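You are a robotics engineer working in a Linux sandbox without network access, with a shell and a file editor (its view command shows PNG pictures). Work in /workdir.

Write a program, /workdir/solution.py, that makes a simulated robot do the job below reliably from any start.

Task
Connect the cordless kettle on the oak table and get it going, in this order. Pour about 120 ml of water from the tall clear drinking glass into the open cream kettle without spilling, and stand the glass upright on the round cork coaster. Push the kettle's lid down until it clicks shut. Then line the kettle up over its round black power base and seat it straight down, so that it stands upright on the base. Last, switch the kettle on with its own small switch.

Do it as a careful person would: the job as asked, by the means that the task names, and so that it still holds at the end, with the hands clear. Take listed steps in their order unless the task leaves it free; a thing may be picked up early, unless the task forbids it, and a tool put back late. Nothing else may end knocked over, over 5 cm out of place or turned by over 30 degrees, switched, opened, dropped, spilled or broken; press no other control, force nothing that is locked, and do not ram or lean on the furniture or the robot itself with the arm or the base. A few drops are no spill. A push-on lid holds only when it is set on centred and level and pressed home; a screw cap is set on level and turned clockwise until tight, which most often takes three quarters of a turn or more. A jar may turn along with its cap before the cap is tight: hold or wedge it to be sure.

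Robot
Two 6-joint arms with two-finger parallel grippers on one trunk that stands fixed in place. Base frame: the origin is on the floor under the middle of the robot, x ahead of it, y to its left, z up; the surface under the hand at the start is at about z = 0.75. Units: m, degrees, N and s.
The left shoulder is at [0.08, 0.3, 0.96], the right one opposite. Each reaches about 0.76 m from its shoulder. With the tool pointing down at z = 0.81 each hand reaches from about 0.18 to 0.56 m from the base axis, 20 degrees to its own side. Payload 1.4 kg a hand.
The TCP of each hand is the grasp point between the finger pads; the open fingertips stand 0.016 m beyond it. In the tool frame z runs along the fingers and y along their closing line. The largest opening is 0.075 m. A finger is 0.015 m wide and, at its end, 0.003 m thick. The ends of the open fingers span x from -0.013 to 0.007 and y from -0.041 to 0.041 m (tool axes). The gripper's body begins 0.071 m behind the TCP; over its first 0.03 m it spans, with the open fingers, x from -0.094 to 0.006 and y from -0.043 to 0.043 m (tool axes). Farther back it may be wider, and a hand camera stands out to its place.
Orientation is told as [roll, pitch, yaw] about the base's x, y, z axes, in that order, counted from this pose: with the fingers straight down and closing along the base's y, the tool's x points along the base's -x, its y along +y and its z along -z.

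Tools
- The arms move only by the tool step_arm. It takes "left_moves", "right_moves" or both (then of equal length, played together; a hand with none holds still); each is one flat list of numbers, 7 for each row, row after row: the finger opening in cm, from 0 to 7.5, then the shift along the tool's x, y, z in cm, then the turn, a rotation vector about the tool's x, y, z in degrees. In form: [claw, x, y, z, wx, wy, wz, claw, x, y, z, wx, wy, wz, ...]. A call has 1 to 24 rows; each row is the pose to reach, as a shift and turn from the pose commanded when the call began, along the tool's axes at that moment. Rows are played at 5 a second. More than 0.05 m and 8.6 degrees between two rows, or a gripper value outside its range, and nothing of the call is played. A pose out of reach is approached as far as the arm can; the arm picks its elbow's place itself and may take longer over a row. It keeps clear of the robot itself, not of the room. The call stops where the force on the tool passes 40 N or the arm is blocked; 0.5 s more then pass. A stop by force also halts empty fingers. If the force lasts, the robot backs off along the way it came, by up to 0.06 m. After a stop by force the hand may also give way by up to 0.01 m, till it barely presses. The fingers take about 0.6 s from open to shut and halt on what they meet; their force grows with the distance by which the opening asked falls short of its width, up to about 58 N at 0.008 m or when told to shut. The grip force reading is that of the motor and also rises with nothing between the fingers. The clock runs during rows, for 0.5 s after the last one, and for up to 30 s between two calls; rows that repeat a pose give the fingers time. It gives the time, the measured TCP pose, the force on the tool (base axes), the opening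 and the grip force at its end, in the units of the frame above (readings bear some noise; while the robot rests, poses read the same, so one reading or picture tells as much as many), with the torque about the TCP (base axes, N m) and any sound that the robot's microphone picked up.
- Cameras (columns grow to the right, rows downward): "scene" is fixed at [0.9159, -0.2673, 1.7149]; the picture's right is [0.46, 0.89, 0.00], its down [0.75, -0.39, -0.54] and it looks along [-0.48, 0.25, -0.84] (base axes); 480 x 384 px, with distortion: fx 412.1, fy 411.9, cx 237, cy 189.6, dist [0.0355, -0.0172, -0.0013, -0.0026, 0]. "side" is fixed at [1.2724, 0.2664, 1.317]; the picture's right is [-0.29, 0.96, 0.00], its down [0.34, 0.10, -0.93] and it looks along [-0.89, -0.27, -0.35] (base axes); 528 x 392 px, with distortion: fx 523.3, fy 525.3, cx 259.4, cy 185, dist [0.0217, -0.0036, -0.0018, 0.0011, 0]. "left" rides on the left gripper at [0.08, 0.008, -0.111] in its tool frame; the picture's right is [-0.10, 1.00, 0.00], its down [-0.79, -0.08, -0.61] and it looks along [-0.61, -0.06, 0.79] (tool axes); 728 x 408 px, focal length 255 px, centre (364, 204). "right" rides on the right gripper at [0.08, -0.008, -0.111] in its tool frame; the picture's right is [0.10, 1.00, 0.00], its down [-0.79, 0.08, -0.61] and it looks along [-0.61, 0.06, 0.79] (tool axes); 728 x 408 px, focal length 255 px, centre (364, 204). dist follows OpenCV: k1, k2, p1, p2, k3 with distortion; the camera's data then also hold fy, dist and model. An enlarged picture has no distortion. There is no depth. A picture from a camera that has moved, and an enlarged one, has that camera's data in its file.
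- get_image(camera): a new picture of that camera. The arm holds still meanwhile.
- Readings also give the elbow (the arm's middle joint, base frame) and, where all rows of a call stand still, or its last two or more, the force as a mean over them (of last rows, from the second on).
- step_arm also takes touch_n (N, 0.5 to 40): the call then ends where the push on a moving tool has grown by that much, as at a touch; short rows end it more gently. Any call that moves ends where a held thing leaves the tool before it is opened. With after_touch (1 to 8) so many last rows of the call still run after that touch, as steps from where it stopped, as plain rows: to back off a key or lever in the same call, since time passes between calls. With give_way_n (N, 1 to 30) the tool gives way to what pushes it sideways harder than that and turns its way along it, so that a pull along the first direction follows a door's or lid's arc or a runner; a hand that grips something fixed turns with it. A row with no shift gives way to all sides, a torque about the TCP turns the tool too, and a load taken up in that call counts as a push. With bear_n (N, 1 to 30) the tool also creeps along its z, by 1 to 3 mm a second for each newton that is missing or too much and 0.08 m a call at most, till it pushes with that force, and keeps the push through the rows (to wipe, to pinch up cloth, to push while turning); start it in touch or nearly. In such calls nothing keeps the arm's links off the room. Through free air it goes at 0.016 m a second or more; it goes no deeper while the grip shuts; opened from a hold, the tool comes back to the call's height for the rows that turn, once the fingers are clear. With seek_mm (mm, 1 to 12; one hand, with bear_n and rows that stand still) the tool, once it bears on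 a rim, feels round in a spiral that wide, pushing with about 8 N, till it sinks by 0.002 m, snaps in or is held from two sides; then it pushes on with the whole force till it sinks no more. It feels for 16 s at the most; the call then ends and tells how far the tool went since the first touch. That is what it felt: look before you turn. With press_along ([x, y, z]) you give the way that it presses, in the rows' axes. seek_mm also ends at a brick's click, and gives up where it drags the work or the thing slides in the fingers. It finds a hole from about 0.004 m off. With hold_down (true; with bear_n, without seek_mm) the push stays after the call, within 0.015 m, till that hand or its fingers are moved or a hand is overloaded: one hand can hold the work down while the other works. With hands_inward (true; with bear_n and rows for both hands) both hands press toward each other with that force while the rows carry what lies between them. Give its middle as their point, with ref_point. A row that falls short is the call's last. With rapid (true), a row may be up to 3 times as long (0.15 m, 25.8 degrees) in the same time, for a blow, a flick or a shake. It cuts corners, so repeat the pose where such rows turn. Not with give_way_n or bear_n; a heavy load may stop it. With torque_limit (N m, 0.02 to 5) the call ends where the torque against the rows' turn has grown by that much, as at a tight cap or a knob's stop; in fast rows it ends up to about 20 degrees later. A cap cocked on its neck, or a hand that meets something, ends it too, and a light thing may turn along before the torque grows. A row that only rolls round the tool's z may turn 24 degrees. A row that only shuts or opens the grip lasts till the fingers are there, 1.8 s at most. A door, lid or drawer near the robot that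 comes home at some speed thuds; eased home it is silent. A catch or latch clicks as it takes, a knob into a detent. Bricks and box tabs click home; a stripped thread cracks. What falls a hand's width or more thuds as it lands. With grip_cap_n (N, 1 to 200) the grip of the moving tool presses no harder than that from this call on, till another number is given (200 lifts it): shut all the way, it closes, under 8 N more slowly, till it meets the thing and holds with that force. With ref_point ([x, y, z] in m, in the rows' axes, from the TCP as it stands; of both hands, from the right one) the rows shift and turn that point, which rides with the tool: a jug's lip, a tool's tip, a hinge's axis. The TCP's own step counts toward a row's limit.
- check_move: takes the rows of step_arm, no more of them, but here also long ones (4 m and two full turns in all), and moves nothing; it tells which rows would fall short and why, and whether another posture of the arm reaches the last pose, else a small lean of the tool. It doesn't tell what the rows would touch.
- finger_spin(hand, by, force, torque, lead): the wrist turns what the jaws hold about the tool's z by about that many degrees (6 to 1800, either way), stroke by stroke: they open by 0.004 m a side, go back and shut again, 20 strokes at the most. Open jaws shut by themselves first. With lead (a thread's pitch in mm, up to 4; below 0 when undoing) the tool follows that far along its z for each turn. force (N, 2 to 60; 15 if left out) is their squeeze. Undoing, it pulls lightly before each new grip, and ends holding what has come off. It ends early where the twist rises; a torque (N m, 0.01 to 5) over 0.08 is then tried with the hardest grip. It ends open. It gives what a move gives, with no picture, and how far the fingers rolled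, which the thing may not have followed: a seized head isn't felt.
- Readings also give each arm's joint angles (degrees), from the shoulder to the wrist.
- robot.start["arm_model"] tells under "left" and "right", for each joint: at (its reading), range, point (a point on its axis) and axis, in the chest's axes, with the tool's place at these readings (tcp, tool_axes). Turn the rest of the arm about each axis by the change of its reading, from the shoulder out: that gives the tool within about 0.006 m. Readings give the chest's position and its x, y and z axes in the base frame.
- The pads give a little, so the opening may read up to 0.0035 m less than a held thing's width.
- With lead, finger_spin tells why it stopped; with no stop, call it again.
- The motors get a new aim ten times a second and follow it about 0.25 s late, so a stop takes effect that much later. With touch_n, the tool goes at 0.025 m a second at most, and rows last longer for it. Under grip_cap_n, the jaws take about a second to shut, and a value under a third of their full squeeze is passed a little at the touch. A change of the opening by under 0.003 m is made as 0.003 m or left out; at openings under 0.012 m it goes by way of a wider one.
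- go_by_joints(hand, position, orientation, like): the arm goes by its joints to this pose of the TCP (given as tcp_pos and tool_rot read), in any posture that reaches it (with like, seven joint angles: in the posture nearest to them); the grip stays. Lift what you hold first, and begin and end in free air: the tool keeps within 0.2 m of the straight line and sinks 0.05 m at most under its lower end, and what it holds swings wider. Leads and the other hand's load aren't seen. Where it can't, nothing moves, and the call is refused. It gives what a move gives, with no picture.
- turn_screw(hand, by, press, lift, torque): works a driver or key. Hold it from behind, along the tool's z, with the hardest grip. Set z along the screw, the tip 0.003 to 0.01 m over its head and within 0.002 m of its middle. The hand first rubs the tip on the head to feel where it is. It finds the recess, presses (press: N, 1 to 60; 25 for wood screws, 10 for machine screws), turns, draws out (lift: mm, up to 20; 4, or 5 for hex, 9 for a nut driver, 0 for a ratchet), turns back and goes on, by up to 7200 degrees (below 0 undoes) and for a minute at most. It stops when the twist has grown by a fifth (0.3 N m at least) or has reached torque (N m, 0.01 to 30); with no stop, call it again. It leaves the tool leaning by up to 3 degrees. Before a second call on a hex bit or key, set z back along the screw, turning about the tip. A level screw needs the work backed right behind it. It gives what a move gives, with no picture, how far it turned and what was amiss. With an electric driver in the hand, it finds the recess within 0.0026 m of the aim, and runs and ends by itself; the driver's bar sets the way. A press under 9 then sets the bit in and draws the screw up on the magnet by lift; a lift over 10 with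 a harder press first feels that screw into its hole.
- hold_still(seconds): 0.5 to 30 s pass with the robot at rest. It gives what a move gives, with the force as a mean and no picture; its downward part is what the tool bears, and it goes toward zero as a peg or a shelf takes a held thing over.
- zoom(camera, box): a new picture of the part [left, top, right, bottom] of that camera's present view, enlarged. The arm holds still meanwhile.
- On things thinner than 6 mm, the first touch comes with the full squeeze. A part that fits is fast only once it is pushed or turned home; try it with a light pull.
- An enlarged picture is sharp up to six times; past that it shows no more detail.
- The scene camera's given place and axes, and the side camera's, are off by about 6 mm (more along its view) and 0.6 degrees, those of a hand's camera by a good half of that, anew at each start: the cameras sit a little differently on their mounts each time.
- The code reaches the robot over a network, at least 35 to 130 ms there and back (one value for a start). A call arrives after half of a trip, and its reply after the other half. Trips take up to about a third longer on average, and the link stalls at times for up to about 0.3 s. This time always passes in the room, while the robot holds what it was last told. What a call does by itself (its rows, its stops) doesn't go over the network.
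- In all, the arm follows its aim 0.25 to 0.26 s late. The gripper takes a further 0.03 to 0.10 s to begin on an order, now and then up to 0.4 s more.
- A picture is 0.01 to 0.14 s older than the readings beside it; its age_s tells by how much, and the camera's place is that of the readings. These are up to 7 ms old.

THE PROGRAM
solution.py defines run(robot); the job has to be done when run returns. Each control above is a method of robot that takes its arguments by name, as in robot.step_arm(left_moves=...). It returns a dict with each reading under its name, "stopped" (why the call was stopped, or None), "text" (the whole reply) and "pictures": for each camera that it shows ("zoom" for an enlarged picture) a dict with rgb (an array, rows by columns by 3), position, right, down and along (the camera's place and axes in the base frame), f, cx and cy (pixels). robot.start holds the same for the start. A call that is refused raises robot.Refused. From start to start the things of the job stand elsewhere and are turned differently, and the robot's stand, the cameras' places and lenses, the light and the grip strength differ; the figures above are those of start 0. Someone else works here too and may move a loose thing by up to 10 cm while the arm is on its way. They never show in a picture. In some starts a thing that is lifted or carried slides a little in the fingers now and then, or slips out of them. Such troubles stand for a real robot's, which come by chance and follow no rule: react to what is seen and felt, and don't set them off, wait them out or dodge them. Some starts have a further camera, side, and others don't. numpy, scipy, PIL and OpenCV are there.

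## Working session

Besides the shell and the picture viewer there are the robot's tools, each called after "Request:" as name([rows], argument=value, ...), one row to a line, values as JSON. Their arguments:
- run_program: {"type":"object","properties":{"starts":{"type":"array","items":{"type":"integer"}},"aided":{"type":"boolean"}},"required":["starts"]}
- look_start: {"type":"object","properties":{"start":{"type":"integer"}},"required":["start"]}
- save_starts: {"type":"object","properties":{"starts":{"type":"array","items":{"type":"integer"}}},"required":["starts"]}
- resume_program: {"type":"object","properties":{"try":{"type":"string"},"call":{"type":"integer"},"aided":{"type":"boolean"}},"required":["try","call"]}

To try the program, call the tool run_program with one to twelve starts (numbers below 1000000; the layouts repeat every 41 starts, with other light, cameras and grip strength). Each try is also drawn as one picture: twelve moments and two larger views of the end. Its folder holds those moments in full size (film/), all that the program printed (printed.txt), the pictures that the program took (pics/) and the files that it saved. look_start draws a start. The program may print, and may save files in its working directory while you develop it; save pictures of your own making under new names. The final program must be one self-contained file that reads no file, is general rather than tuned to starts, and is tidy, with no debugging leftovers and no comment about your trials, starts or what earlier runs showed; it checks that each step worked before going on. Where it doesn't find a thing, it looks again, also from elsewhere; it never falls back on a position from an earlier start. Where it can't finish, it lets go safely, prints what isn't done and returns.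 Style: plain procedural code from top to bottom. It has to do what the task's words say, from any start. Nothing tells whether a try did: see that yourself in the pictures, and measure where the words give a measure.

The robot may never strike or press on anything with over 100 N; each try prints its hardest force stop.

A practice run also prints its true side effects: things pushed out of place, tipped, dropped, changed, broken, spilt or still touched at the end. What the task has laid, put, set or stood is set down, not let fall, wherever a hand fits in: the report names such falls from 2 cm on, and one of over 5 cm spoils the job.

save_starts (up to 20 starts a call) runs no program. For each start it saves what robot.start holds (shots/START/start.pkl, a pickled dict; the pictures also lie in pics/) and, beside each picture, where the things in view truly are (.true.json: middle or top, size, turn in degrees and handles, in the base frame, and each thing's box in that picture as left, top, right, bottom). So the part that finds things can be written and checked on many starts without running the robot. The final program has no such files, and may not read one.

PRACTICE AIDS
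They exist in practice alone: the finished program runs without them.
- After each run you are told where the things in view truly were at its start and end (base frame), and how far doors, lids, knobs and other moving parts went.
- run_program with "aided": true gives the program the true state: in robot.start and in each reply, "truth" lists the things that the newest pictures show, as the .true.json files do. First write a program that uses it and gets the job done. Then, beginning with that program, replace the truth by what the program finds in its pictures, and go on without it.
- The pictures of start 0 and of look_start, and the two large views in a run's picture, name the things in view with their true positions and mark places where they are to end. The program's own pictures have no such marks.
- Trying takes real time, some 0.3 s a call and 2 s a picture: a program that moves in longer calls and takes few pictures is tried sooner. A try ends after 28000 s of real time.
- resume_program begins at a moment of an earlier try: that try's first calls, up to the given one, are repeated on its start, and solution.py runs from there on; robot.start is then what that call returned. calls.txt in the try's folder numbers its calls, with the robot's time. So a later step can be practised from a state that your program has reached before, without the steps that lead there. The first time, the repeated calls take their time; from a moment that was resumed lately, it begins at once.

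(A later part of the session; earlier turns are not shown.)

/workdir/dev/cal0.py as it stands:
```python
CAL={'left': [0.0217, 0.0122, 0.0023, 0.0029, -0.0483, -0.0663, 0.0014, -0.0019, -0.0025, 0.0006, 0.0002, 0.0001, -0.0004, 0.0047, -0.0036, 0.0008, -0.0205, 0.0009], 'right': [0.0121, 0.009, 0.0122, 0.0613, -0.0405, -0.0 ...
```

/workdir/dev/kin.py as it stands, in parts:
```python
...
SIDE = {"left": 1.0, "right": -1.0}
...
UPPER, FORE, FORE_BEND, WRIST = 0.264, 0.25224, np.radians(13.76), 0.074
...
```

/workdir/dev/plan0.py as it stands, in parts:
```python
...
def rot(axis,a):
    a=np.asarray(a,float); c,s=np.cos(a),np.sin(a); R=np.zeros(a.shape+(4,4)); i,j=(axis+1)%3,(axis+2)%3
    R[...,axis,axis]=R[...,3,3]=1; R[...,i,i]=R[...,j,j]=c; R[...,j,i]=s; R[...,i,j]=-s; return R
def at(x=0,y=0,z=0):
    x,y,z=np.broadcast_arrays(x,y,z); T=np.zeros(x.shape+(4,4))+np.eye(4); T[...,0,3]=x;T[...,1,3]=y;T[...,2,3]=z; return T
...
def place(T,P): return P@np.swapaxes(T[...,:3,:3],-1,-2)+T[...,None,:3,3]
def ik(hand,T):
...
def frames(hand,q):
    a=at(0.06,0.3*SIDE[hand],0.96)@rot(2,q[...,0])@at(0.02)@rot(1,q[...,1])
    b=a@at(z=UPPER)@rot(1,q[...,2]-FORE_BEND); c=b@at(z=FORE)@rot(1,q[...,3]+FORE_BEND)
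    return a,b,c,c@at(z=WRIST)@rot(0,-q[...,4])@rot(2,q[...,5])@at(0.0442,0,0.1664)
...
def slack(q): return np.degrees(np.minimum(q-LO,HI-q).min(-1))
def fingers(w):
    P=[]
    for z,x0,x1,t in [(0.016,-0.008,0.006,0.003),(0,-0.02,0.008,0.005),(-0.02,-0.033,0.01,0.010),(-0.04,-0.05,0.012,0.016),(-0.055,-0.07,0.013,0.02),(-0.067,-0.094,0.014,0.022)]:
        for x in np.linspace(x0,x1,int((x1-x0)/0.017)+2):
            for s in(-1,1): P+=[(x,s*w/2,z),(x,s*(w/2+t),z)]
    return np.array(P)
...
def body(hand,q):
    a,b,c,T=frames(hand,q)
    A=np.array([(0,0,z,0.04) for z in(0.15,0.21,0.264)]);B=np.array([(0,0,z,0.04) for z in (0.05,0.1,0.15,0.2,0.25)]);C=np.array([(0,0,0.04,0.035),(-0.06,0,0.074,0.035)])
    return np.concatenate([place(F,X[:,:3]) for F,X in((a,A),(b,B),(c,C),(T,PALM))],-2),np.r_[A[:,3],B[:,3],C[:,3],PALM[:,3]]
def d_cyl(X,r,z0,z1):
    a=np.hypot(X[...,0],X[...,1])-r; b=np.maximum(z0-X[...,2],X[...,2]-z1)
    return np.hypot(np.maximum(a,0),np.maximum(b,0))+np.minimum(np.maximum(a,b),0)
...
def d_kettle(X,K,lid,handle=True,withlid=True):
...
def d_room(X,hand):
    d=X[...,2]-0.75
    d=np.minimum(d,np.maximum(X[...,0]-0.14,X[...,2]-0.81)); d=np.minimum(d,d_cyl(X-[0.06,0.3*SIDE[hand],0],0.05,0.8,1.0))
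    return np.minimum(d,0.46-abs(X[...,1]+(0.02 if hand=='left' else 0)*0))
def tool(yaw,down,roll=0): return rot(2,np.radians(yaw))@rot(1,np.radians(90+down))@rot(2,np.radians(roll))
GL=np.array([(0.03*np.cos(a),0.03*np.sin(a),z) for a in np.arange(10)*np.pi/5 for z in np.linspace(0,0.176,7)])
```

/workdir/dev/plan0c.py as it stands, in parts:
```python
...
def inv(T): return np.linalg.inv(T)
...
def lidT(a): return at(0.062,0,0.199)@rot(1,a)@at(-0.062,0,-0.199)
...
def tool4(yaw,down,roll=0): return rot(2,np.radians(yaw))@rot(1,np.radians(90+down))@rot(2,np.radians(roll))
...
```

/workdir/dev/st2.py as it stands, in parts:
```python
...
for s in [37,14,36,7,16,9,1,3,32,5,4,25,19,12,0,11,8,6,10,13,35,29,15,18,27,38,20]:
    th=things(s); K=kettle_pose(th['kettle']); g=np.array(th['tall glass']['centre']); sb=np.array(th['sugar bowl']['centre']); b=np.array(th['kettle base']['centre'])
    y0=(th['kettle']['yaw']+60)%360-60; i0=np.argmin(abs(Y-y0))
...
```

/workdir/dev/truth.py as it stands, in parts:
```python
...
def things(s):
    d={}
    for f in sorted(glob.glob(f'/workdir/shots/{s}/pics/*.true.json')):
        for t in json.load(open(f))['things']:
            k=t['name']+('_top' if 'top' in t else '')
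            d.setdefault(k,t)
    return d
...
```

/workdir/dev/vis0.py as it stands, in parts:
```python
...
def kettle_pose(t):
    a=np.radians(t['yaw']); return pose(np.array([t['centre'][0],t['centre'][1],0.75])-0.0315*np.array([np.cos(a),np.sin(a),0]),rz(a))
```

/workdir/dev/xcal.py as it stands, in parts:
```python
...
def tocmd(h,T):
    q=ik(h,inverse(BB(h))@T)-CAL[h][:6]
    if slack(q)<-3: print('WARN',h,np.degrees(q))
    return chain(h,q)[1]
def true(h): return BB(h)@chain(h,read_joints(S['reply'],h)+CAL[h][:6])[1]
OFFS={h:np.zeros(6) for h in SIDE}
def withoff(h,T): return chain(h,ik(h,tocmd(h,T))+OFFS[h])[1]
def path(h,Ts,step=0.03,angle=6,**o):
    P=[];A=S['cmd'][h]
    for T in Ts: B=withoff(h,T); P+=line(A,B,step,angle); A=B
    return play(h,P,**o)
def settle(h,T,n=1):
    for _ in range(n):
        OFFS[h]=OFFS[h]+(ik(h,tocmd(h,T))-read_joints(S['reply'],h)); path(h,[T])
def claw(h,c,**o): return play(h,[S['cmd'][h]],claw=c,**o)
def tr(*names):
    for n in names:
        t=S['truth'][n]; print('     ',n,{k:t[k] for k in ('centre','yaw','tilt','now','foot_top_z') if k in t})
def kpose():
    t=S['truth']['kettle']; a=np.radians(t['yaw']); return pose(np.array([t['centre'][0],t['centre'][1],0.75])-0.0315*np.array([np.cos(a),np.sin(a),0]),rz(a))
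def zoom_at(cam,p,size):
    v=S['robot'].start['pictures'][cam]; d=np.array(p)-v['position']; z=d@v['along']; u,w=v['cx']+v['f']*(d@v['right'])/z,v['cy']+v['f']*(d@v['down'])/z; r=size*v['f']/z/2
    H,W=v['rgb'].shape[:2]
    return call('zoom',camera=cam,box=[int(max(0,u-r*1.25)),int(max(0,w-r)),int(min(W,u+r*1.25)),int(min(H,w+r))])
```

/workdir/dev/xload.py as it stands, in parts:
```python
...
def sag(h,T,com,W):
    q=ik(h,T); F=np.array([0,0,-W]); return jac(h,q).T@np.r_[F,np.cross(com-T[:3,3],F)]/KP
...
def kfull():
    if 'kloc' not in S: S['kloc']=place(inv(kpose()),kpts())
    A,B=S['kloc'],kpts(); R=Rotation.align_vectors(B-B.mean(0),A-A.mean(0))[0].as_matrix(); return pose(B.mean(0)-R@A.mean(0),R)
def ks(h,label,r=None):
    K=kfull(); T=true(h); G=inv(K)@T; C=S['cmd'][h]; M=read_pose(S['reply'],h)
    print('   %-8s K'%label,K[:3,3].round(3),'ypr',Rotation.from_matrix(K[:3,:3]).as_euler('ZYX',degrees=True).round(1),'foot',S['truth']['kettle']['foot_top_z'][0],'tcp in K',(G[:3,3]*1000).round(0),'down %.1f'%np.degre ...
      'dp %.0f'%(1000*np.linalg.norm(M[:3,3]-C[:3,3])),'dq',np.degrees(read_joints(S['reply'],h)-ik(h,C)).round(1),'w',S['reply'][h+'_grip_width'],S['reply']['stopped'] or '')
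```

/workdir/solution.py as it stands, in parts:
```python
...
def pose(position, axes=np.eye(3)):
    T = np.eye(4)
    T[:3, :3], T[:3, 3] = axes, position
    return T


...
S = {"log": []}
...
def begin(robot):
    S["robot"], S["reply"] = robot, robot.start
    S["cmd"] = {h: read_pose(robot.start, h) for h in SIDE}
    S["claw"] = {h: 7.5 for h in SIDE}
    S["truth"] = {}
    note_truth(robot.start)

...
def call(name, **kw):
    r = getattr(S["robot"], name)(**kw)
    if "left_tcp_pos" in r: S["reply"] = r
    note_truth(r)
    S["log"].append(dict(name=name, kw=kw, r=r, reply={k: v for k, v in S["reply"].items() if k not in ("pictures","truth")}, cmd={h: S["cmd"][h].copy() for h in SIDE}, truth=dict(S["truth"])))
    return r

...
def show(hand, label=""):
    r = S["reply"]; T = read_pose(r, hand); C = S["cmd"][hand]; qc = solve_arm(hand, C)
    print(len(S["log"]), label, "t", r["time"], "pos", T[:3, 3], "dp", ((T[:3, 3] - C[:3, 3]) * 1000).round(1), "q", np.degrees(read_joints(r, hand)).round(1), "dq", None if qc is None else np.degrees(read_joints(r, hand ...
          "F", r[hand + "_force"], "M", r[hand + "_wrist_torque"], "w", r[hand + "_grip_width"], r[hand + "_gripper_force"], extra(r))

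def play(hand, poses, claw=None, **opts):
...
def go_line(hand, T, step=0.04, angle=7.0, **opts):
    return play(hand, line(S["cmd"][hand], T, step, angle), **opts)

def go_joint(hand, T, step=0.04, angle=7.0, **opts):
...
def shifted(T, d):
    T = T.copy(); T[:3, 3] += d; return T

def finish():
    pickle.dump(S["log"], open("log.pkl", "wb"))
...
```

```bash
cd /workdir/dev; cat >> plan0.py <<'E'
KP=np.array([80,80,75,10.5,10,10.])
def axes_of(hand,q):
    a,b,c,T=frames(hand,q); w=c@at(z=WRIST)
    P=np.stack([a[...,:3,3]*0+[0.06,0.3*SIDE[hand],0.96],a[...,:3,3],b[...,:3,3],c[...,:3,3],w[...,:3,3],w[...,:3,3]],-2)
    A=np.stack([a[...,:3,2]*0+[0,0,1],a[...,:3,1],a[...,:3,1],a[...,:3,1],-c[...,:3,0],T[...,:3,2]],-2)
    return P,A
def sagq(hand,q,com,W):
    P,A=axes_of(hand,q); return np.sum(A*np.cross(com[...,None,:]-P,[0,0,-W]),-1)/KP
def sagsize(hand,T,com,W):
    q=ik(hand,T); qc=q-sagq(hand,q,com,W); C=frames(hand,qc)[3]
    ang=np.degrees(np.arccos(np.clip((np.einsum('...ij,...ij',C[...,:3,:3],T[...,:3,:3])-1)/2,-1,1)))
    return np.linalg.norm(C[...,:3,3]-T[...,:3,3],axis=-1),ang,qc
E
cat > st3.py <<'E'
from plan0 import *
np.set_printoptions(precision=0,suppress=True,linewidth=200)
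h='right'; R=np.radians
def clear(T,w,obs):
    q=ik(h,T); X,r=body(h,q); F=place(T,fingers(w))
    return np.minimum((obs(X)-r).min(-1),obs(F).min(-1)),slack(q),q
for kx,ky in [(0.41,-0.11),(0.44,0.04),(0.48,0),(0.52,-0.11),(0.52,0.07),(0.6,-0.05)]:
  for yaw in (60,100,140):
    K=at(kx,ky,0.75)@rot(2,R(yaw)); obs=lambda X:np.minimum(d_kettle(X,K,1.43),d_room(X,h))
    line='%.2f %5.2f %3d'%(kx,ky,yaw)
    for down,gz in [(15,0.09),(23,0.095),(32,0.105)]:
        G=at(z=gz)@tool(0,down)
        psi,spin=[a.ravel() for a in np.meshgrid(R(np.arange(-30,180,10)),R(np.arange(-180,180,10)))]
        al=R([0,30,50,62,75,88]); inset=np.array([-0.1,-0.085,-0.055,-0.022,-0.02,-0.02]); up=np.array([0.02,0.02,0.02,0.008,0,0])
        Gl=at(*K[:2,3],0.946)@rot(2,psi)[:,None]@at(inset,0,0.04+up)@rot(1,al)@at(-0.03,0,-0.176)@rot(2,spin)[:,None]
        T=Gl@G; ok=slack(ik(h,T)).min(1)>0
        if ok.any():
            T,Gl,psi,spin=T[ok],Gl[ok],psi[ok],spin[ok]
            cl,sl,q=clear(T,0.06,obs); cl=np.minimum(cl,obs(place(Gl,GL)).min(-1)+0.005)
            dp,da,qc=sagsize(h,T,(Gl@[0,0,0.06,1])[...,:3],4.7); sl=np.minimum(sl,slack(qc))
            sc=np.minimum(np.minimum(cl*1000,sl*3+10).min(1),20)-np.maximum(dp*1000/42,da/8).max(1)*30; b=sc.argmax()
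            line+='| %2d: psi%4.0f sp%4.0f cl%3.0f sl%3.0f sag %2.0f %3.1f '%(down,np.degrees(psi[b]),np.degrees(spin[b]),cl[b].min()*1000,sl[b].min(),dp[b].max()*1000,da[b].max())
        else: line+='| %2d: none               '%(down)
    print(line)
E
time python3 st3.py
```

```text
0.41 -0.11  60| 15: psi  90 sp -10 cl 21 sl  4 sag 19 3.9 | 23: psi  80 sp -30 cl 20 sl 14 sag 27 5.7 | 32: psi -30 sp  60 cl 19 sl 15 sag 35 6.8 
0.41 -0.11 100| 15: psi  90 sp -10 cl 23 sl  4 sag 19 3.9 | 23: psi 100 sp -20 cl 18 sl 11 sag 21 4.4 | 32: psi 100 sp -10 cl  3 sl -0 sag 21 4.3 
0.41 -0.11 140| 15: psi 120 sp -40 cl 18 sl  3 sag 37 7.2 | 23: psi 130 sp -40 cl 12 sl  4 sag 39 7.4 | 32: psi -30 sp  20 cl -6 sl -1 sag 21 4.5 
0.44  0.04  60| 15: psi 110 sp -20 cl 23 sl  6 sag 26 5.3 | 23: psi 110 sp -40 cl 19 sl 30 sag 36 6.7 | 32: psi -30 sp  60 cl 19 sl 26 sag 40 7.1 
0.44  0.04 100| 15: psi 110 sp -20 cl 25 sl  6 sag 26 5.3 | 23: psi 110 sp -30 cl 22 sl 20 sag 30 5.8 | 32: psi 110 sp -30 cl  4 sl  8 sag 29 5.5 
0.44  0.04 140| 15: psi 120 sp -20 cl 21 sl  3 sag 28 5.0 | 23: psi 140 sp -40 cl 19 sl  6 sag 43 7.5 | 32: psi -30 sp  30 cl -6 sl 14 sag 28 5.4 
0.48  0.00  60| 15: psi 110 sp -20 cl 23 sl  3 sag 28 5.0 | 23: psi 100 sp -40 cl 20 sl 33 sag 36 6.7 | 32: psi -30 sp  60 cl 19 sl 21 sag 40 7.2 
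0.48  0.00 100| 15: psi 110 sp -20 cl 25 sl  3 sag 28 5.0 | 23: psi 110 sp -20 cl 22 sl  3 sag 27 4.8 | 32: psi 110 sp -30 cl  4 sl 16 sag 29 5.4 
0.48  0.00 140| 15: psi 120 sp -30 cl 20 sl  4 sag 34 6.2 | 23: psi 130 sp -40 cl 12 sl 13 sag 42 7.3 | 32: psi -30 sp  30 cl -6 sl  1 sag 30 5.7 
0.52 -0.11  60| 15: psi  90 sp -20 cl 25 sl  6 sag 26 5.3 | 23: psi  80 sp -30 cl 20 sl 10 sag 31 6.3 | 32: psi -30 sp  60 cl 19 sl 14 sag 40 7.4 
0.52 -0.11 100| 15: psi  90 sp -20 cl 25 sl  6 sag 26 5.3 | 23: psi 100 sp -20 cl 18 sl 11 sag 26 4.8 | 32: psi 100 sp -20 cl  3 sl  5 sag 28 5.0 
0.52 -0.11 140| 15: psi 120 sp -40 cl 18 sl  3 sag 44 7.7 | 23: psi 100 sp -20 cl -4 sl 11 sag 26 4.8 | 32: psi 100 sp -20 cl -8 sl  5 sag 28 5.0 
0.52  0.07  60| 15: psi   0 sp  80 cl 19 sl  5 sag 39 7.5 | 23: psi 110 sp -40 cl 19 sl  9 sag 40 7.0 | 32: psi -30 sp  60 cl 19 sl 25 sag 44 7.5 
0.52  0.07 100| 15: psi 110 sp -40 cl 21 sl 22 sag 42 7.4 | 23: psi 120 sp -40 cl 21 sl 19 sag 41 7.0 | 32: psi 120 sp -40 cl  6 sl  4 sag 38 6.5 
0.52  0.07 140| 15: psi 120 sp -40 cl 18 sl 17 sag 42 7.4 | 23: psi 130 sp -50 cl 12 sl 23 sag 48 8.1 | 32: psi 130 sp -50 cl -1 sl  4 sag 45 7.6 
0.60 -0.05  60| 15: psi -10 sp  70 cl 23 sl  9 sag 41 7.8 | 23: psi 100 sp -40 cl 20 sl 10 sag 40 7.0 | 32: psi -30 sp  80 cl 18 sl  4 sag 45 7.7 
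0.60 -0.05 100| 15: psi 100 sp -40 cl 22 sl 21 sag 42 7.3 | 23: psi 100 sp -40 cl 19 sl 10 sag 40 7.0 | 32: psi 120 sp -70 cl 13 sl 24 sag 54 8.7 
0.60 -0.05 140| 15: psi 120 sp -50 cl 16 sl 14 sag 53 8.6 | 23: psi 130 sp -70 cl 13 sl 18 sag 62 10.0 | 32: psi -30 sp 100 cl -9 sl -2 sag 39 6.9 
real	0m4.287s
user	0m4.009s
sys	0m0.394s
```

```bash
cd /workdir/dev; cat > st4.py <<'E'
from plan0 import *; from truth import *; from vis0 import kettle_pose
h='right'; R=np.radians
def clear(T,w,obs):
    q=ik(h,T); X,r=body(h,q); F=place(T,fingers(w))
    return np.minimum((obs(X)-r).min(-1),obs(F).min(-1)),slack(q),q
for s in range(40):
    th=things(s); K=kettle_pose(th['kettle']); K=at(*K[:3,3])@rot(2,R(95)); g=np.array(th['tall glass']['centre']); c=np.array(th['coaster']['centre']); sb=np.array(th['sugar bowl']['centre']); j=th.get('water jug',{'centre':[0,-2,0]})['centre']
    obs=lambda X:np.minimum(np.minimum(np.minimum(d_kettle(X,K,1.43),d_room(X,h)),d_cyl(X-[*sb[:2],0.75],0.045,0,0.094)),d_cyl(X-[*j[:2],0.75],0.09,0,0.22))
    line='%2d %.2f %5.2f '%(s,*g[:2])
    for down,gz in [(15,0.095),(23,0.095),(25,0.11),(32,0.11)]:
        G=at(z=gz)@tool(0,down); yaw=R(np.arange(-90,120,5))
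        for p in (g,c):
            A=at(p[0],p[1],0.75)@rot(2,yaw); T=np.stack([A@G,A@at(-0.06)@G,at(z=0.08)@A@G],1)
            cl,sl,q=clear(T,0.075,obs); dp,da,qc=sagsize(h,T[:,0],np.array([p[0],p[1],0.81]),4.7 if p is g else 3.5)
            sc=np.minimum(np.minimum(cl*1000,sl*3+10).min(1),30)-100*np.maximum(np.maximum(dp/.042,da/8)-1,0); b=sc.argmax()
            if p is g: line+='| %4.0f c%3.0f s%3.0f %2.0f'%(np.degrees(yaw[b]),cl[b].min()*1000,sl[b].min(),dp[b]*1000)
            else: line+=' /%3.0f'%sc[b]
    print(line)
E
time python3 st4.py
```

```text
 0 0.52 -0.22 |  -50 c 20 s  7 25 / 20|  -45 c 39 s 17 27 / 30|  -50 c 33 s 18 26 / 30|  -50 c 33 s 25 26 / 30
 1 0.30 -0.30 |  -40 c-13 s-10 14 / 20|  -45 c -6 s  2 16 / 30|  -50 c  6 s -2 16 / 30|  -55 c 19 s  3 15 / 30
 2 0.36 -0.29 |  -50 c 20 s  3 16 / 20|  -55 c 39 s  7 17 / 30|  -55 c 50 s 10 18 / 30|  -60 c 53 s 10 17 / 30
 3 0.39 -0.13 |  -30 c 20 s  7 20 / 20|  -35 c 39 s 15 20 / 30|  -40 c 53 s  8 20 / 30|  -45 c 49 s  7 19 / 30
 4 0.57 -0.16 |   40 c 20 s 27 43 / 20|   40 c 33 s 38 43 / 30|   40 c 33 s 40 43 / 30|   40 c 33 s 46 42 / 30
 5 0.49 -0.22 |   45 c 20 s 21 31 / 20|  -25 c 35 s 26 32 / 30|  -30 c 31 s 28 30 / 30|  -30 c 32 s 34 30 / 30
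 6 0.49 -0.15 |  -25 c 20 s 18 28 / 20|  -45 c 34 s 15 25 / 30|  -45 c 36 s 17 25 / 30|  -50 c 32 s 22 24 / 30
 7 0.35 -0.25 |  -35 c 20 s  7 16 / 20|  -45 c 23 s 12 17 / 30|  -45 c 27 s 15 18 / 30|  -50 c 28 s 14 17 / 30
 8 0.49 -0.12 |  -35 c 20 s  8 25 / 20|  -40 c 34 s 15 26 / 30|  -40 c 36 s 17 26 / 30|  -45 c 31 s 24 24 / 30
 9 0.39 -0.20 |  -40 c 20 s  7 19 / 20|  -45 c 39 s 10 19 / 30|  -45 c 50 s 13 19 / 30|  -50 c 43 s 11 18 / 30
10 0.47 -0.22 |  -55 c 20 s  5 23 / 20|  -55 c 39 s 15 23 / 30|  -60 c 38 s  7 22 / 30|  -60 c 42 s 15 21 / 30
11 0.45 -0.25 |  -25 c 20 s  9 28 / 20|  -30 c 31 s 18 28 / 30|  -30 c 33 s 20 28 / 30|  -30 c 34 s 25 29 / 30
12 0.39 -0.31 |  -55 c 20 s  7 18 / 20|  -50 c 39 s 16 20 / 30|  -55 c 33 s 17 20 / 30|  -55 c 41 s 24 20 / 30
13 0.57 -0.15 |   65 c 20 s 16 33 / 20|   45 c 39 s 43 42 / 30|   45 c 38 s 44 42 / 30|   45 c 38 s 48 41 / 30
14 0.42 -0.14 |  -15 c 20 s 17 26 / 20|  -40 c 39 s 15 22 / 30|  -45 c 44 s  9 21 / 30|  -50 c 34 s  7 20 / 30
15 0.42 -0.28 |  -40 c 20 s 11 21 / 20|  -60 c 39 s 10 20 / 30|  -60 c 59 s 13 20 / 30|  -65 c 61 s 11 19 / 30
16 0.33 -0.13 |   65 c  5 s -2 22 / 20|   65 c 11 s  3 25 / 30|   60 c 23 s  0 28 / 30|   60 c 23 s  6 29 / 30
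17 0.38 -0.25 |  -40 c 20 s  7 17 / 20|  -50 c 26 s 11 18 / 30|  -50 c 30 s 13 18 / 30|  -55 c 32 s 12 17 / 30
18 0.48 -0.20 |   25 c 20 s  6 40 / 20|  -55 c 39 s 14 23 / 30|  -55 c 59 s 16 23 / 30|  -60 c 60 s 12 22 / 30
19 0.33 -0.26 |  -35 c  4 s  3 15 / 20|  -45 c 22 s  2 16 / 30|  -45 c 21 s  5 17 / 30|  -50 c 33 s  8 16 / 30
20 0.48 -0.31 |  -55 c 20 s  8 23 / 20|  -55 c 38 s 17 24 / 30|  -55 c 47 s 19 25 / 30|  -60 c 39 s 25 24 / 30
21 0.44 -0.22 |   40 c 20 s  6 30 / 20|   40 c 32 s 10 31 / 30|   40 c 31 s 12 32 / 30|   40 c 31 s 17 32 / 30
22 0.37 -0.22 |  -40 c 20 s  8 17 / 17|  -45 c 39 s  9 18 / 20|  -45 c 55 s 12 18 / 30|  -50 c 57 s 12 17 / 30
23 0.34 -0.23 |  -35 c 19 s  8 16 / 20|  -40 c 25 s 10 17 / 30|   50 c 25 s  5 23 / 30|  -45 c 35 s 13 17 / 30
24 0.33 -0.13 |   70 c 14 s  4 20 / 20|   70 c 20 s  8 22 / 30|   70 c 34 s 10 24 / 30|   65 c 44 s  9 27 / 30
25 0.44 -0.17 |   60 c 20 s 17 25 / 20|  -40 c 39 s 15 22 / 30|  -45 c 33 s 17 22 / 30|  -45 c 40 s 24 22 / 30
26 0.44 -0.29 |  -30 c 20 s  7 28 / 20|  -40 c 33 s 22 25 / 30|  -40 c 35 s 24 26 / 30|  -40 c 35 s 28 26 / 30
27 0.36 -0.18 |  -30 c 20 s  7 17 / 20|  -35 c 30 s 15 18 / 30|  -40 c 40 s  8 18 / 30|  -45 c 51 s  8 17 / 30
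28 0.37 -0.24 |  -40 c 20 s  7 17 / 20|  -45 c 39 s 11 18 / 30|  -45 c 46 s 14 18 / 30|  -50 c 48 s 13 17 / 30
29 0.34 -0.24 |  -35 c 18 s  7 16 / 20|  -40 c 24 s 14 17 / 30|  -45 c 35 s  7 17 / 30|  -50 c 47 s  8 16 / 30
30 0.34 -0.15 |  -25 c  4 s  7 17 / 20|  -35 c 16 s  2 18 / 26|   60 c 27 s  5 26 / 30|   60 c 31 s  9 27 / 30
31 0.50 -0.30 |  -35 c 20 s 22 31 / 20|  -40 c 34 s 27 30 / 30|  -40 c 37 s 28 31 / 30|  -40 c 37 s 34 31 / 23
32 0.46 -0.30 |  -20 c 20 s  3 35 / 20|  -20 c 26 s  7 36 / 30|  -20 c 28 s  9 36 / 30|  -20 c 28 s 15 35 / 30
33 0.39 -0.17 |  -30 c 20 s  7 19 / 20|  -40 c 39 s 11 19 / 30|  -40 c 48 s 14 19 / 30|  -45 c 38 s 12 18 / 30
34 0.34 -0.19 |   60 c 15 s  2 18 / 20|   60 c 19 s  7 21 / 30|   60 c 32 s  9 22 / 30|   55 c 41 s  8 25 / 30
35 0.41 -0.14 |  -25 c 20 s  9 21 / 20|  -40 c 39 s 11 21 / 30|  -40 c 59 s 13 21 / 30|  -45 c 60 s 11 19 / 30
36 0.41 -0.18 |  -35 c 20 s  7 19 / 20|  -45 c 39 s 11 20 / 30|  -45 c 51 s 14 20 / 30|  -50 c 53 s 12 19 / 30
37 0.48 -0.26 |  -55 c 18 s  7 23 / 20|  -55 c 18 s 15 24 / 30|  -55 c 23 s 17 24 / 30|  -60 c 25 s 24 23 / 30
38 0.39 -0.12 |   -5 c 20 s  8 26 / 20|  -35 c 39 s 13 20 / 30|  -35 c 59 s 15 20 / 30|  -40 c 61 s 13 19 / 30
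39 0.33 -0.08 |   80 c 20 s 12 21 / 20|   75 c 38 s 10 25 / 30|   70 c 56 s  8 28 / 30|   65 c 60 s  9 31 / 30
real	0m5.868s
user	0m5.273s
sys	0m0.612s
```

```bash
cd /workdir/dev; cat > st5.py <<'E'
from plan0 import *; from truth import *; from vis0 import kettle_pose
R=np.radians
g=at(0.068,0,0.125)@tool(180,50)@at(z=-0.016)
Y=np.arange(60,340,10)
def room(X,h,wall): 
    d=X[...,2]-0.75
    d=np.minimum(d,np.maximum(X[...,0]-0.14,X[...,2]-0.81)); d=np.minimum(d,d_cyl(X-[0.06,0.3*SIDE[h],0],0.05,0.8,1.0))
    return np.minimum(d,wall-X[...,1])
print('                 '+''.join(str(y//100) for y in Y)); print('                 '+''.join(str(y//10%10) for y in Y))
for s in range(40):
    th=things(s); b=np.array(th['kettle base']['centre']); wall=th['kettle plug']['centre'][1]+0.02
    K=at(b[0],b[1],0.767)@rot(2,R(Y)); h='left'
    T=np.stack([K@g,at(z=0.04)@K@g,K@g@at(z=-0.06)],1); q=ik(h,T); X,r=body(h,q)
    dp,da,qc=sagsize(h,T[:,1],(K@[0.01,0,0.13,1])[:,:3],11.7)
    ok=((room(X,h,wall)-r).min((1,2))>0.015)&(slack(q).min(1)>-2)&(slack(qc)>-2)
    best=np.full(len(Y),-1.)
    for hh in SIDE:
      for az in range(-180,180,20):
        for d in (35,50,65):
          for roll in (0,):
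            T=K@rot(2,R(-60))@at(0.1165,0,0.026)@tool(az,d,roll)@at(z=-0.016); T=np.stack([T,at(z=0.03)@T],1)
            q=ik(hh,T); X,r=body(hh,q); F=place(T,fingers(0)[12:])
            cl=np.minimum(np.minimum(room(X,hh,wall),d_kettle(X,K[:,None],0))-r,1).min((1,2)); cl=np.minimum(cl,d_kettle(F,K[:,None],0).min((1,2))+0.01)
            best=np.maximum(best,np.where(slack(q).min(1)>0,cl,-1))
    print('%2d %.2f %.2f %.2f'%(s,*b[:2],wall),''.join('#' if o and c>0.015 else 'k' if o else 's' if c>0.015 else '.' for o,c in zip(ok,best)),' sag',' '.join('%3.0f'%(dp[list(Y).index(y)]*1000) for y in (120,150,180,210,240)))
E
time python3 st5.py
```

```text
                 0000111111111122222222223333
                 6789012345678901234567890123
 0 0.43 0.36 0.53 ..........kkk########sssssss  sag  47  64  90  82  55
 1 0.43 0.28 0.48 .........kkk########ssssssss  sag  51  75  92  68  48
 2 0.37 0.21 0.48 ...ss.kk##ss######ksssssssss  sag  54  82  79  51  40
 3 0.43 0.41 0.58 ..........kkk#########ssssss  sag  46  59  86  89  62
 4 0.49 0.35 0.53 .........kkk#########sssssss  sag  54  74  97  85  60
 5 0.60 0.28 0.48 .........kk########sssssssss  sag  72  95 109  92  69
 6 0.47 0.27 0.53 .......kk###########ssssssss  sag  57  81  95  73  53
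 7 0.43 0.29 0.53 .......kkk##########ssssssss  sag  51  74  92  70  49
 8 0.55 0.31 0.58 ......kkk###########ssssssss  sag  63  85 103  87  64
 9 0.51 0.26 0.48 ........kk#########sssssssss  sag  62  87  99  77  57
10 0.54 0.26 0.53 ......kk###########sssssssss  sag  65  89 101  81  60
11 0.44 0.25 0.48 ........kk##########ssssssss  sag  55  80  92  67  48
12 0.54 0.30 0.48 .........kkk########ssssssss  sag  63  85 102  85  63
13 0.55 0.24 0.48 .......kkk#########sssssssss  sag  69  93 102  81  61
14 0.43 0.41 0.58 ..........kkk#########ssssss  sag  46  59  86  89  62
15 0.46 0.32 0.48 ..........kkk#######ssssssss  sag  52  73  94  78  54
16 0.44 0.33 0.58 .......kkk###########sssssss  sag  49  70  93  77  53Traceback (most recent call last):
  File "/workdir/dev/st5.py", line 11, in <module>
    th=things(s); b=np.array(th['kettle base']['centre']); wall=th['kettle plug']['centre'][1]+0.02
                                                                ~~^^^^^^^^^^^^^^^
KeyError: 'kettle plug'

real	0m9.271s
user	0m9.405s
sys	0m0.040s
```

```bash
cd /workdir/dev; cat > e7.py <<'E'
def run(robot):
  begin(robot); kfull(); R=np.radians
  try:
    for h in SIDE: go_line(h,shifted(S['cmd'][h],[0,0,0.1]))
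    h='left'
    def KK(x,y,yaw): return at(x,y,0.75)@rot(2,R(yaw))
    def stroke(name,g,w,K2,back):
        K=kpose(); T=K@g; OFFS[h]=np.zeros(6); print(name,np.degrees(ik(h,T)).round(0),np.degrees(ik(h,K2@g)).round(0))
        go_joint(h,tocmd(h,at(z=0.05)@T@at(z=-back)),claw=w); path(h,[T@at(z=-back*0.6)]); settle(h,T@at(z=-back*0.6)); call('get_image',camera=h); path(h,[T],step=0.015); ks(h,'in'); claw(h,0); ks(h,'grip'); tr('kettle lid'); call('get_image',camera=h)
        L=line(K,K2,0.015,5)
        for i in range(0,len(L),6): path(h,[A@g for A in L[i:i+6]],angle=8); ks(h,'turn'); print('      want',L[i:i+6][-1][:2,3],np.degrees(np.arctan2(*L[i:i+6][-1][[1,0],0])).round(1),S['reply'][h+'_force'],S['truth']['kettle lid']['now'])
        zoom_at('side',[*K2[:2,3],0.92],0.35)
        claw(h,w); ks(h,'open'); go_line(h,S['cmd'][h]@at(z=-back),step=0.02); ks(h,'off'); go_line(h,shifted(S['cmd'][h],[0,0,0.05])); tr('kettle lid')
    stroke('handle',at(0.123,0,0.11)@tool4(210,35)@at(z=0.002),5,KK(0.48,0.02,75),0.07)
    go_joint(h,tool([0.3,0.25,1.1],-30,30)); go_joint(h,tool([0.33,0.08,1.1],-10,30))
    rim=lambda b,d:rot(2,R(b))@at(0.058,0,0.184)@rot(1,R(-6))@tool4(90,d)
    stroke('rim',rim(-142,40),4,KK(0.48,0.02,0),0.06)
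    stroke('rim',rim(-142,40),4,KK(0.48,0.02,85),0.06)
    go_joint(h,tool([0.3,0.2,1.1],-30,30))
    # pour
    K=kpose(); h='right'; g=S['truth']['tall glass']['centre']; c=S['truth']['coaster']['centre']
    G=at(z=0.10)@tool4(0,24); G0=at(g[0],g[1],0.75)@rot(2,R(-30))
    go_joint(h,tocmd(h,G0@at(-0.08,0,0.1)@G)); call('get_image',camera=h); path(h,[G0@at(-0.07)@G]); settle(h,G0@at(-0.07)@G); call('get_image',camera=h)
    path(h,[G0@G],step=0.02); claw(h,0); show(h,'grip'); tr('tall glass'); call('get_image',camera=h)
    def hold(As,W=4.7,step=0.03,angle=6):
        P=[]
        for A in As: OFFS[h]=-sag(h,A@G,(A@[0,0,0.06,1])[:3],W); P+=line(P[-1] if P else S['cmd'][h],withoff(h,A@G),step,angle)
        r=play(h,P); print('     ',r['time'],r['stopped'],'tool true',np.degrees(np.arccos((true(h)@inv(G))[2,2])).round(1),end=''); tr('tall glass'); return r
    hold([at(z=0.06)@G0]); call('get_image',camera=h)
    al=R([0,30,50,62,75,88]); inset=np.array([-0.1,-0.085,-0.055,-0.022,-0.02,-0.02]); up=np.array([0.02,0.02,0.02,0.008,0,0])
    def P(a):
        a=R(a); return at(*K[:2,3],0.946)@rot(2,R(105))@at(np.interp(a,al,inset),0,0.04+np.interp(a,al,up))@rot(1,a)@at(-0.03,0,-0.176)@rot(2,R(-30))
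    hold(line(at(z=0.06)@G0,P(0),0.02,5)); call('get_image',camera=h)
    for top in (73,77,81,84):
        hold([P(a) for a in range(5,66,5)]); call('get_image',camera=h)
        hold([P(a) for a in np.linspace(66,top,10)]); call('get_image',camera=h); zoom_at('side',[*K[:2,3]+[0,-0.07],0.99],0.25)
        for i in range(2): call('hold_still',seconds=1.5); call('get_image',camera=h)
        tr('tall glass'); zoom_at('side',[*K[:2,3]+[0,-0.07],0.99],0.25)
        hold([P(a) for a in range(70,-1,-5)]); call('get_image',camera=h)
    zoom_at('scene',[*K[:2,3],0.9],0.2)
    C0=at(c[0],c[1],0.756)@rot(2,R(10))
    hold(line(P(0),at(z=0.03)@C0,0.02,5),3.5)
    for z,W in ((0.01,3.5),(0,3.5),(0,1.5),(0,0)): hold([at(z=z)@C0],W,0.005)
    claw(h,7.5); tr('tall glass'); path(h,[C0@at(-0.07)@G,C0@at(-0.1,0,0.15)@G]); tr('tall glass')
    OFFS[h]=np.zeros(6); T=tool([c[0]-0.075,c[1],1.03],0,70)
    go_joint(h,tool([0.3,-0.3,1.05],20,50))
    h='left'; K=kpose(); OFFS[h]=np.zeros(6)
    def L(a,d=0): return pose((K@lidT(np.radians(a))@[-0.02,0,0.204+d,1])[:3],(K@tool4(200,40))[:3,:3])@at(z=-0.014)
    go_joint(h,tocmd(h,L(82,0.06)),claw=6); path(h,[L(82,0.01)]+[L(a) for a in range(80,69,-5)],step=0.015); show(h,'lid'); tr('kettle lid'); path(h,[L(82,0.08)])
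  finally: finish()
E
cat mk.sh; ./mk.sh plan0c.py cal0.py xcal.py xload.py e7.py; python3 -c "import ast;ast.parse(open('/workdir/solution.py').read())"; grep -n "def tool" /workdir/solution.py
```

```text
#!/bin/bash
cd /workdir/dev; cat kin.py xmove.py "$@" > ../solution.py
160:def tool(p, yaw, down, roll=0):
223:def tool4(yaw,down,roll=0): return rot(2,np.radians(yaw))@rot(1,np.radians(90+down))@rot(2,np.radians(roll))
```

Request:
run_program(starts=[0], aided=true)

```text
start 0: the program crashed; ended at 51 s after 46 calls; force stops 0; side effects: none; picture: runs/010_start0/film.png
truly, at the start (base frame, m): tall glass middle [0.517, -0.22, 0.838], turned -179.0 degrees; kettle middle [0.548, -0.017, 0.848], turned 136.0 degrees; coaster middle [0.619, -0.216, 0.753], turned 92.0 degrees; kettle lid middle [0.532, -0.002, 1.006], turned to 81.8 degrees (shut 0.0, open 82.0); kettle base top [0.431, 0.361, 0.767], turned -53.0 degrees; kettle switch middle [0.598, 0.069, 0.772], turned to 0.0 degrees (shut 0.0, open 14.0); sugar bowl lid middle [0.43, -0.36, 0.826], turned 90.0 degrees; sugar bowl middle [0.43, -0.36, 0.782], turned 90.0 degrees; kettle base middle [0.431, 0.361, 0.761], turned -53.0 degrees; kettle base cord middle [0.451, 0.4, 0.79]; kettle plug middle [0.42, 0.508, 0.89], turned 0.0 degrees; water jug middle [0.45, -0.6, 0.855], turned 120.0 degrees; upholstery button middle [0.675, -0.39, 0.758], turned 90.0 degrees; iron plug middle [0.67, 0.508, 0.89], turned 0.0 degrees; lid middle [0.71, -0.6, 0.839], turned 90.0 degrees; dial middle [0.6, -0.68, 0.798], turned to 0.0 degrees (shut 0.0, open 355.0)
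truly, at the end (base frame, m): tall glass middle [0.517, -0.22, 0.838], turned -179.0 degrees; kettle middle [0.483, 0.036, 0.848], turned 80.0 degrees; coaster middle [0.619, -0.216, 0.753], turned 92.0 degrees; kettle lid middle [0.486, 0.058, 1.006], turned to 81.8 degrees (shut 0.0, open 82.0); kettle base top [0.431, 0.361, 0.767], turned -53.0 degrees; kettle switch middle [0.582, 0.043, 0.772], turned to 0.0 degrees (shut 0.0, open 14.0); sugar bowl lid middle [0.43, -0.36, 0.826], turned 90.0 degrees; sugar bowl middle [0.43, -0.36, 0.782], turned 90.0 degrees; water jug middle [0.45, -0.6, 0.855], turned 120.0 degrees; upholstery button middle [0.675, -0.39, 0.758], turned 90.0 degrees; armrest cover middle [0.82, -0.166, 0.765], its own corners [[0.944, -0.323, 0.765], [0.943, -0.029, 0.765], [0.716, -0.019, 0.769], [0.716, -0.311, 0.766]], 100% lying open; pressing board middle [0.822, -0.17, 0.757], turned 90.0 degrees; upholstery button middle [0.72, -0.45, 0.758], turned 90.0 degrees; iron heat dial middle [0.83, 0.185, 0.835], turned to 0.0 degrees (shut 0.0, open 270.0); iron middle [0.83, 0.17, 0.832], turned 90.0 degrees; silicone iron rest middle [0.83, 0.17, 0.753], turned 90.0 degrees
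truly, parts that move: kettle lid turns from 0 (shut) to 82 (open) degrees: 81.8 at the start, 81.8 to 81.9 on the way, 81.8 at the end; kettle switch turns from 0 (shut) to 14 (open) degrees: 0 at the start, 0 to 0 on the way, 0 at the end; dial turns from 0 (shut) to 355 (open) degrees: 0 at the start, 0 to 0 on the way, 0 at the end; iron heat dial turns from 0 (shut) to 270 (open) degrees: 0 at the start, 0 to 0 on the way, 0 at the end
K [-45. -30. 196.] down 38.4 dp 8 dq [-0.1 -0.  -0.4 -1.   1.8 -2.3] w 0.003 
      want [0.48 0.02] -0.0 [2.9, -4.5, 1.3] 81.8
   open     K [0.487 0.014 0.75 ] ypr [ 2.  -0.1 -0.2] foot 0.75 tcp in K [-48. -29. 192.] down 38.9 dp 3 dq [-0.1  0.1 -0.  -0.7  0.9 -0.3] w 0.0399 
   off      K [0.487 0.014 0.75 ] ypr [ 2.  -0.1 -0.2] foot 0.75 tcp in K [-74.   7. 228.] down 39.1 dp 4 dq [-0.2  0.6 -0.2 -0.6  0.6 -0.1] w 0.0399 
      kettle lid {'centre': [0.54, 0.016, 1.006], 'now': 81.8}
rim [-36.  21. 103.   8. -15.   5.] [-46.  59.  35.  68.  48. -73.]
   in       K [0.487 0.014 0.75 ] ypr [ 2.  -0.1 -0.2] foot 0.75 tcp in K [-49. -34. 179.] down 40.9 dp 4 dq [ 0.2 -0.5  0.4  0.6 -0.4  0.3] w 0.0399 
   grip     K [0.486 0.014 0.75 ] ypr [ 2.7  0.  -0.1] foot 0.75 tcp in K [-44. -37. 182.] down 39.6 dp 5 dq [ 0.1 -0.5  0.2 -0.6  0.4 -0.8] w 0.0089 
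      kettle lid {'centre': [0.538, 0.017, 1.006], 'now': 81.8}
   turn     K [0.478 0.011 0.75 ] ypr [27.4  0.2 -0. ] foot 0.75 tcp in K [-41. -37. 183.] down 40.2 dp 7 dq [ 0.1 -1.1  0.3  0.6 -1.3  0.4] w 0.0059 
      want [0.4842 0.0161] 31.3 [-6.7, 6.5, -0.3] 81.8
   turn     K [0.478 0.009 0.75 ] ypr [55.6 -0.1  0.1] foot 0.75 tcp in K [-40. -37. 185.] down 40.6 dp 8 dq [ 0.  -1.3  0.5 -0.1 -2.1  0.8] w 0.0059 
      want [0.4819 0.0182] 60.6 [-4.3, 7.6, 1.4] 81.8
   turn     K [0.478 0.006 0.75 ] ypr [79.9 -0.1 -0.3] foot 0.75 tcp in K [-37. -39. 185.] down 41.5 dp 9 dq [-0.1  0.2 -2.5  1.  -2.1  0.6] w 0.0059 
      want [0.48 0.02] 85.0 [-2.3, 1.7, 1.2] 81.8
   open     K [0.478 0.006 0.75 ] ypr [79.9 -0.1 -0.3] foot 0.75 tcp in K [-33. -38. 182.] down 40.7 dp 6 dq [-0.1  0.2 -1.7  1.  -1.   0. ] w 0.0399 
   off      K [0.478 0.006 0.75 ] ypr [79.9 -0.1 -0.3] foot 0.75 tcp in K [-42. -20. 197.] down 40.3 dp 30 dq [ 2.8 -0.5  4.2 -7.4 -1.2  4. ] w 0.0399 
      kettle lid {'centre': [0.486, 0.058, 1.006], 'now': 81.8}
Traceback (most recent call last):
  File "solution.py", line 294, in run
    go_joint(h,tool([0.3,0.2,1.1],-30,30))
    ~~~~~~~~^^^^^^^^^^^^^^^^^^^^^^^^^^^^^^
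  File "solution.py", line 155, in go_joint
    P = [chain(hand, a + (b - a) * t)[1] for t in np.arange(n + 1) / n]
                          ~~^~~
TypeError: unsupported operand type(s) for -: 'float' and 'NoneType'
```

```bash
cd /workdir; cut -c1-230 runs/010_start0/printed.txt | head -36; ls runs/010_start0/pics
```

```text
handle [-36.  26. 117. -17.  18. -13.] [ -7.  35.  98.  19. -49.  54.]
   in       K [ 0.571 -0.039  0.75 ] ypr [136.   0.   0.] foot 0.75 tcp in K [126.   1. 104.] down 35.6 dp 3 dq [-0.3 -0.4  0.4  0.4  0.5 -0.3] w 0.0502 
   grip     K [ 0.57  -0.039  0.75 ] ypr [136.3  -0.2   0. ] foot 0.75 tcp in K [126.  -2. 105.] down 34.9 dp 3 dq [-0.1 -0.4  0.4 -0.1  0.7  0.1] w 0.0228 
      kettle lid {'centre': [0.532, -0.003, 1.006], 'now': 81.8}
   turn     K [ 0.525 -0.032  0.751] ypr [106.2   1.2   0.2] foot 0.749 tcp in K [128.  -1. 105.] down 34.9 dp 11 dq [-1.2  0.6  0.3 -2.4 -0.4  0.2] w 0.0228 
      want [ 0.5288 -0.0117] 107.8 [0.9, -4.2, 0.1] 81.8
   turn     K [0.486 0.001 0.75 ] ypr [79.2  0.   0.1] foot 0.75 tcp in K [129.   1. 104.] down 34.9 dp 7 dq [-1.  -0.1  0.3 -1.5  0.5  0.2] w 0.0228 
      want [0.487  0.0155] 79.7 [-5.8, -4.7, 0.2] 81.8
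   turn     K [0.481 0.005 0.75 ] ypr [75.3  0.  -0. ] foot 0.75 tcp in K [129.   1. 106.] down 35.0 dp 8 dq [-1.  -0.4  0.6 -2.2  0.7 -0.6] w 0.0228 
      want [0.48 0.02] 75.0 [-3.5, -2.9, -0.2] 81.8
   open     K [0.481 0.005 0.75 ] ypr [75.3  0.  -0. ] foot 0.75 tcp in K [135.   4. 104.] down 35.5 dp 2 dq [-0.3 -0.3  0.4 -0.8  0.7 -0.5] w 0.0498 
   off      K [0.481 0.005 0.75 ] ypr [75.3  0.  -0. ] foot 0.75 tcp in K [182.  34. 139.] down 35.6 dp 8 dq [-0.2  0.8  0.2 -0.2  0.6 -0.1] w 0.0498 
      kettle lid {'centre': [0.494, 0.056, 1.006], 'now': 81.8}
rim [-47.  51.  50.  52.  44. -62.] [-35.  19. 105.   8. -17.   7.]
WARN left [-53.1824  58.554   13.6282  85.3913  48.1064 -64.7021]
   in       K [0.481 0.005 0.75 ] ypr [75.3  0.  -0. ] foot 0.75 tcp in K [-47. -36. 201.] down 38.9 dp 11 dq [-0.3 -1.1  0.1 -0.   0.7 -0.4] w 0.0396 
   grip     K [0.482 0.005 0.75 ] ypr [74.4  0.1  0. ] foot 0.75 tcp in K [-42. -32. 196.] down 39.4 dp 8 dq [-0.1 -0.7 -0.   1.5  0.9 -0.5] w 0.003 
      kettle lid {'centre': [0.496, 0.056, 1.006], 'now': 81.9}
   turn     K [0.484 0.004 0.75 ] ypr [48.   0.   0.1] foot 0.75 tcp in K [-43. -30. 195.] down 38.5 dp 6 dq [-0.4 -0.1 -0.6  0.4  1.9 -1.7] w 0.003 
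      want [0.4805 0.0104] 46.9 [2.9, -7.1, 3.4] 81.9
   turn     K [0.487 0.011 0.75 ] ypr [20.8  0.  -0.1] foot 0.75 tcp in K [-44. -30. 196.] down 38.4 dp 8 dq [-0.   0.  -0.8 -0.   2.2 -1.9] w 0.003 
      want [0.4802 0.0161] 18.7 [3.6, -5.3, 2.7] 81.9
   turn     K [0.487 0.014 0.75 ] ypr [ 2.  -0.1 -0.2] foot 0.75 tcp in K [-45. -30. 196.] down 38.4 dp 8 dq [-0.1 -0.  -0.4 -1.   1.8 -2.3] w 0.003 
      want [0.48 0.02] -0.0 [2.9, -4.5, 1.3] 81.8
   open     K [0.487 0.014 0.75 ] ypr [ 2.  -0.1 -0.2] foot 0.75 tcp in K [-48. -29. 192.] down 38.9 dp 3 dq [-0.1  0.1 -0.  -0.7  0.9 -0.3] w 0.0399 
   off      K [0.487 0.014 0.75 ] ypr [ 2.  -0.1 -0.2] foot 0.75 tcp in K [-74.   7. 228.] down 39.1 dp 4 dq [-0.2  0.6 -0.2 -0.6  0.6 -0.1] w 0.0399 
      kettle lid {'centre': [0.54, 0.016, 1.006], 'now': 81.8}
rim [-36.  21. 103.   8. -15.   5.] [-46.  59.  35.  68.  48. -73.]
   in       K [0.487 0.014 0.75 ] ypr [ 2.  -0.1 -0.2] foot 0.75 tcp in K [-49. -34. 179.] down 40.9 dp 4 dq [ 0.2 -0.5  0.4  0.6 -0.4  0.3] w 0.0399 
   grip     K [0.486 0.014 0.75 ] ypr [ 2.7  0.  -0.1] foot 0.75 tcp in K [-44. -37. 182.] down 39.6 dp 5 dq [ 0.1 -0.5  0.2 -0.6  0.4 -0.8] w 0.0089 
      kettle lid {'centre': [0.538, 0.017, 1.006], 'now': 81.8}
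   turn     K [0.478 0.011 0.75 ] ypr [27.4  0.2 -0. ] foot 0.75 tcp in K [-41. -37. 183.] down 40.2 dp 7 dq [ 0.1 -1.1  0.3  0.6 -1.3  0.4] w 0.0059 
      want [0.4842 0.0161] 31.3 [-6.7, 6.5, -0.3] 81.8
   turn     K [0.478 0.009 0.75 ] ypr [55.6 -0.1  0.1] foot 0.75 tcp in K [-40. -37. 185.] down 40.6 dp 8 dq [ 0.  -1.3  0.5 -0.1 -2.1  0.8] w 0.0059 
      want [0.4819 0.0182] 60.6 [-4.3, 7.6, 1.4] 81.8
   turn     K [0.478 0.006 0.75 ] ypr [79.9 -0.1 -0.3] foot 0.75 tcp in K [-37. -39. 185.] down 41.5 dp 9 dq [-0.1  0.2 -2.5  1.  -2.1  0.6] w 0.0059 
000_left.json
000_left.png
000_right.json
000_right.png
000_scene.json
000_scene.png
000_side.json
000_side.png
007_left.json
007_left.png
010_left.json
010_left.png
015_zoom.json
015_zoom.png
026_left.json
026_left.png
030_left.json
030_left.png
035_zoom.json
035_zoom.png
043_left.json
043_left.png
046_left.json
046_left.png
051_zoom.json
051_zoom.png
```

```bash
cd /workdir/dev; python3 - <<'E'
s=open('e7.py').read()
a=s.index("    go_joint(h,tool([0.3,0.25,1.1]"); b=s.index("    go_joint(h,tool([0.3,0.2,1.1],-30,30))")
s=s[:a]+s[b:]
s=s.replace("KK(0.48,0.02,75)","KK(0.48,0.02,95)")
open('e8.py','w').write(s)
E
./mk.sh plan0c.py cal0.py xcal.py xload.py e8.py
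```

```text
(no output)
```

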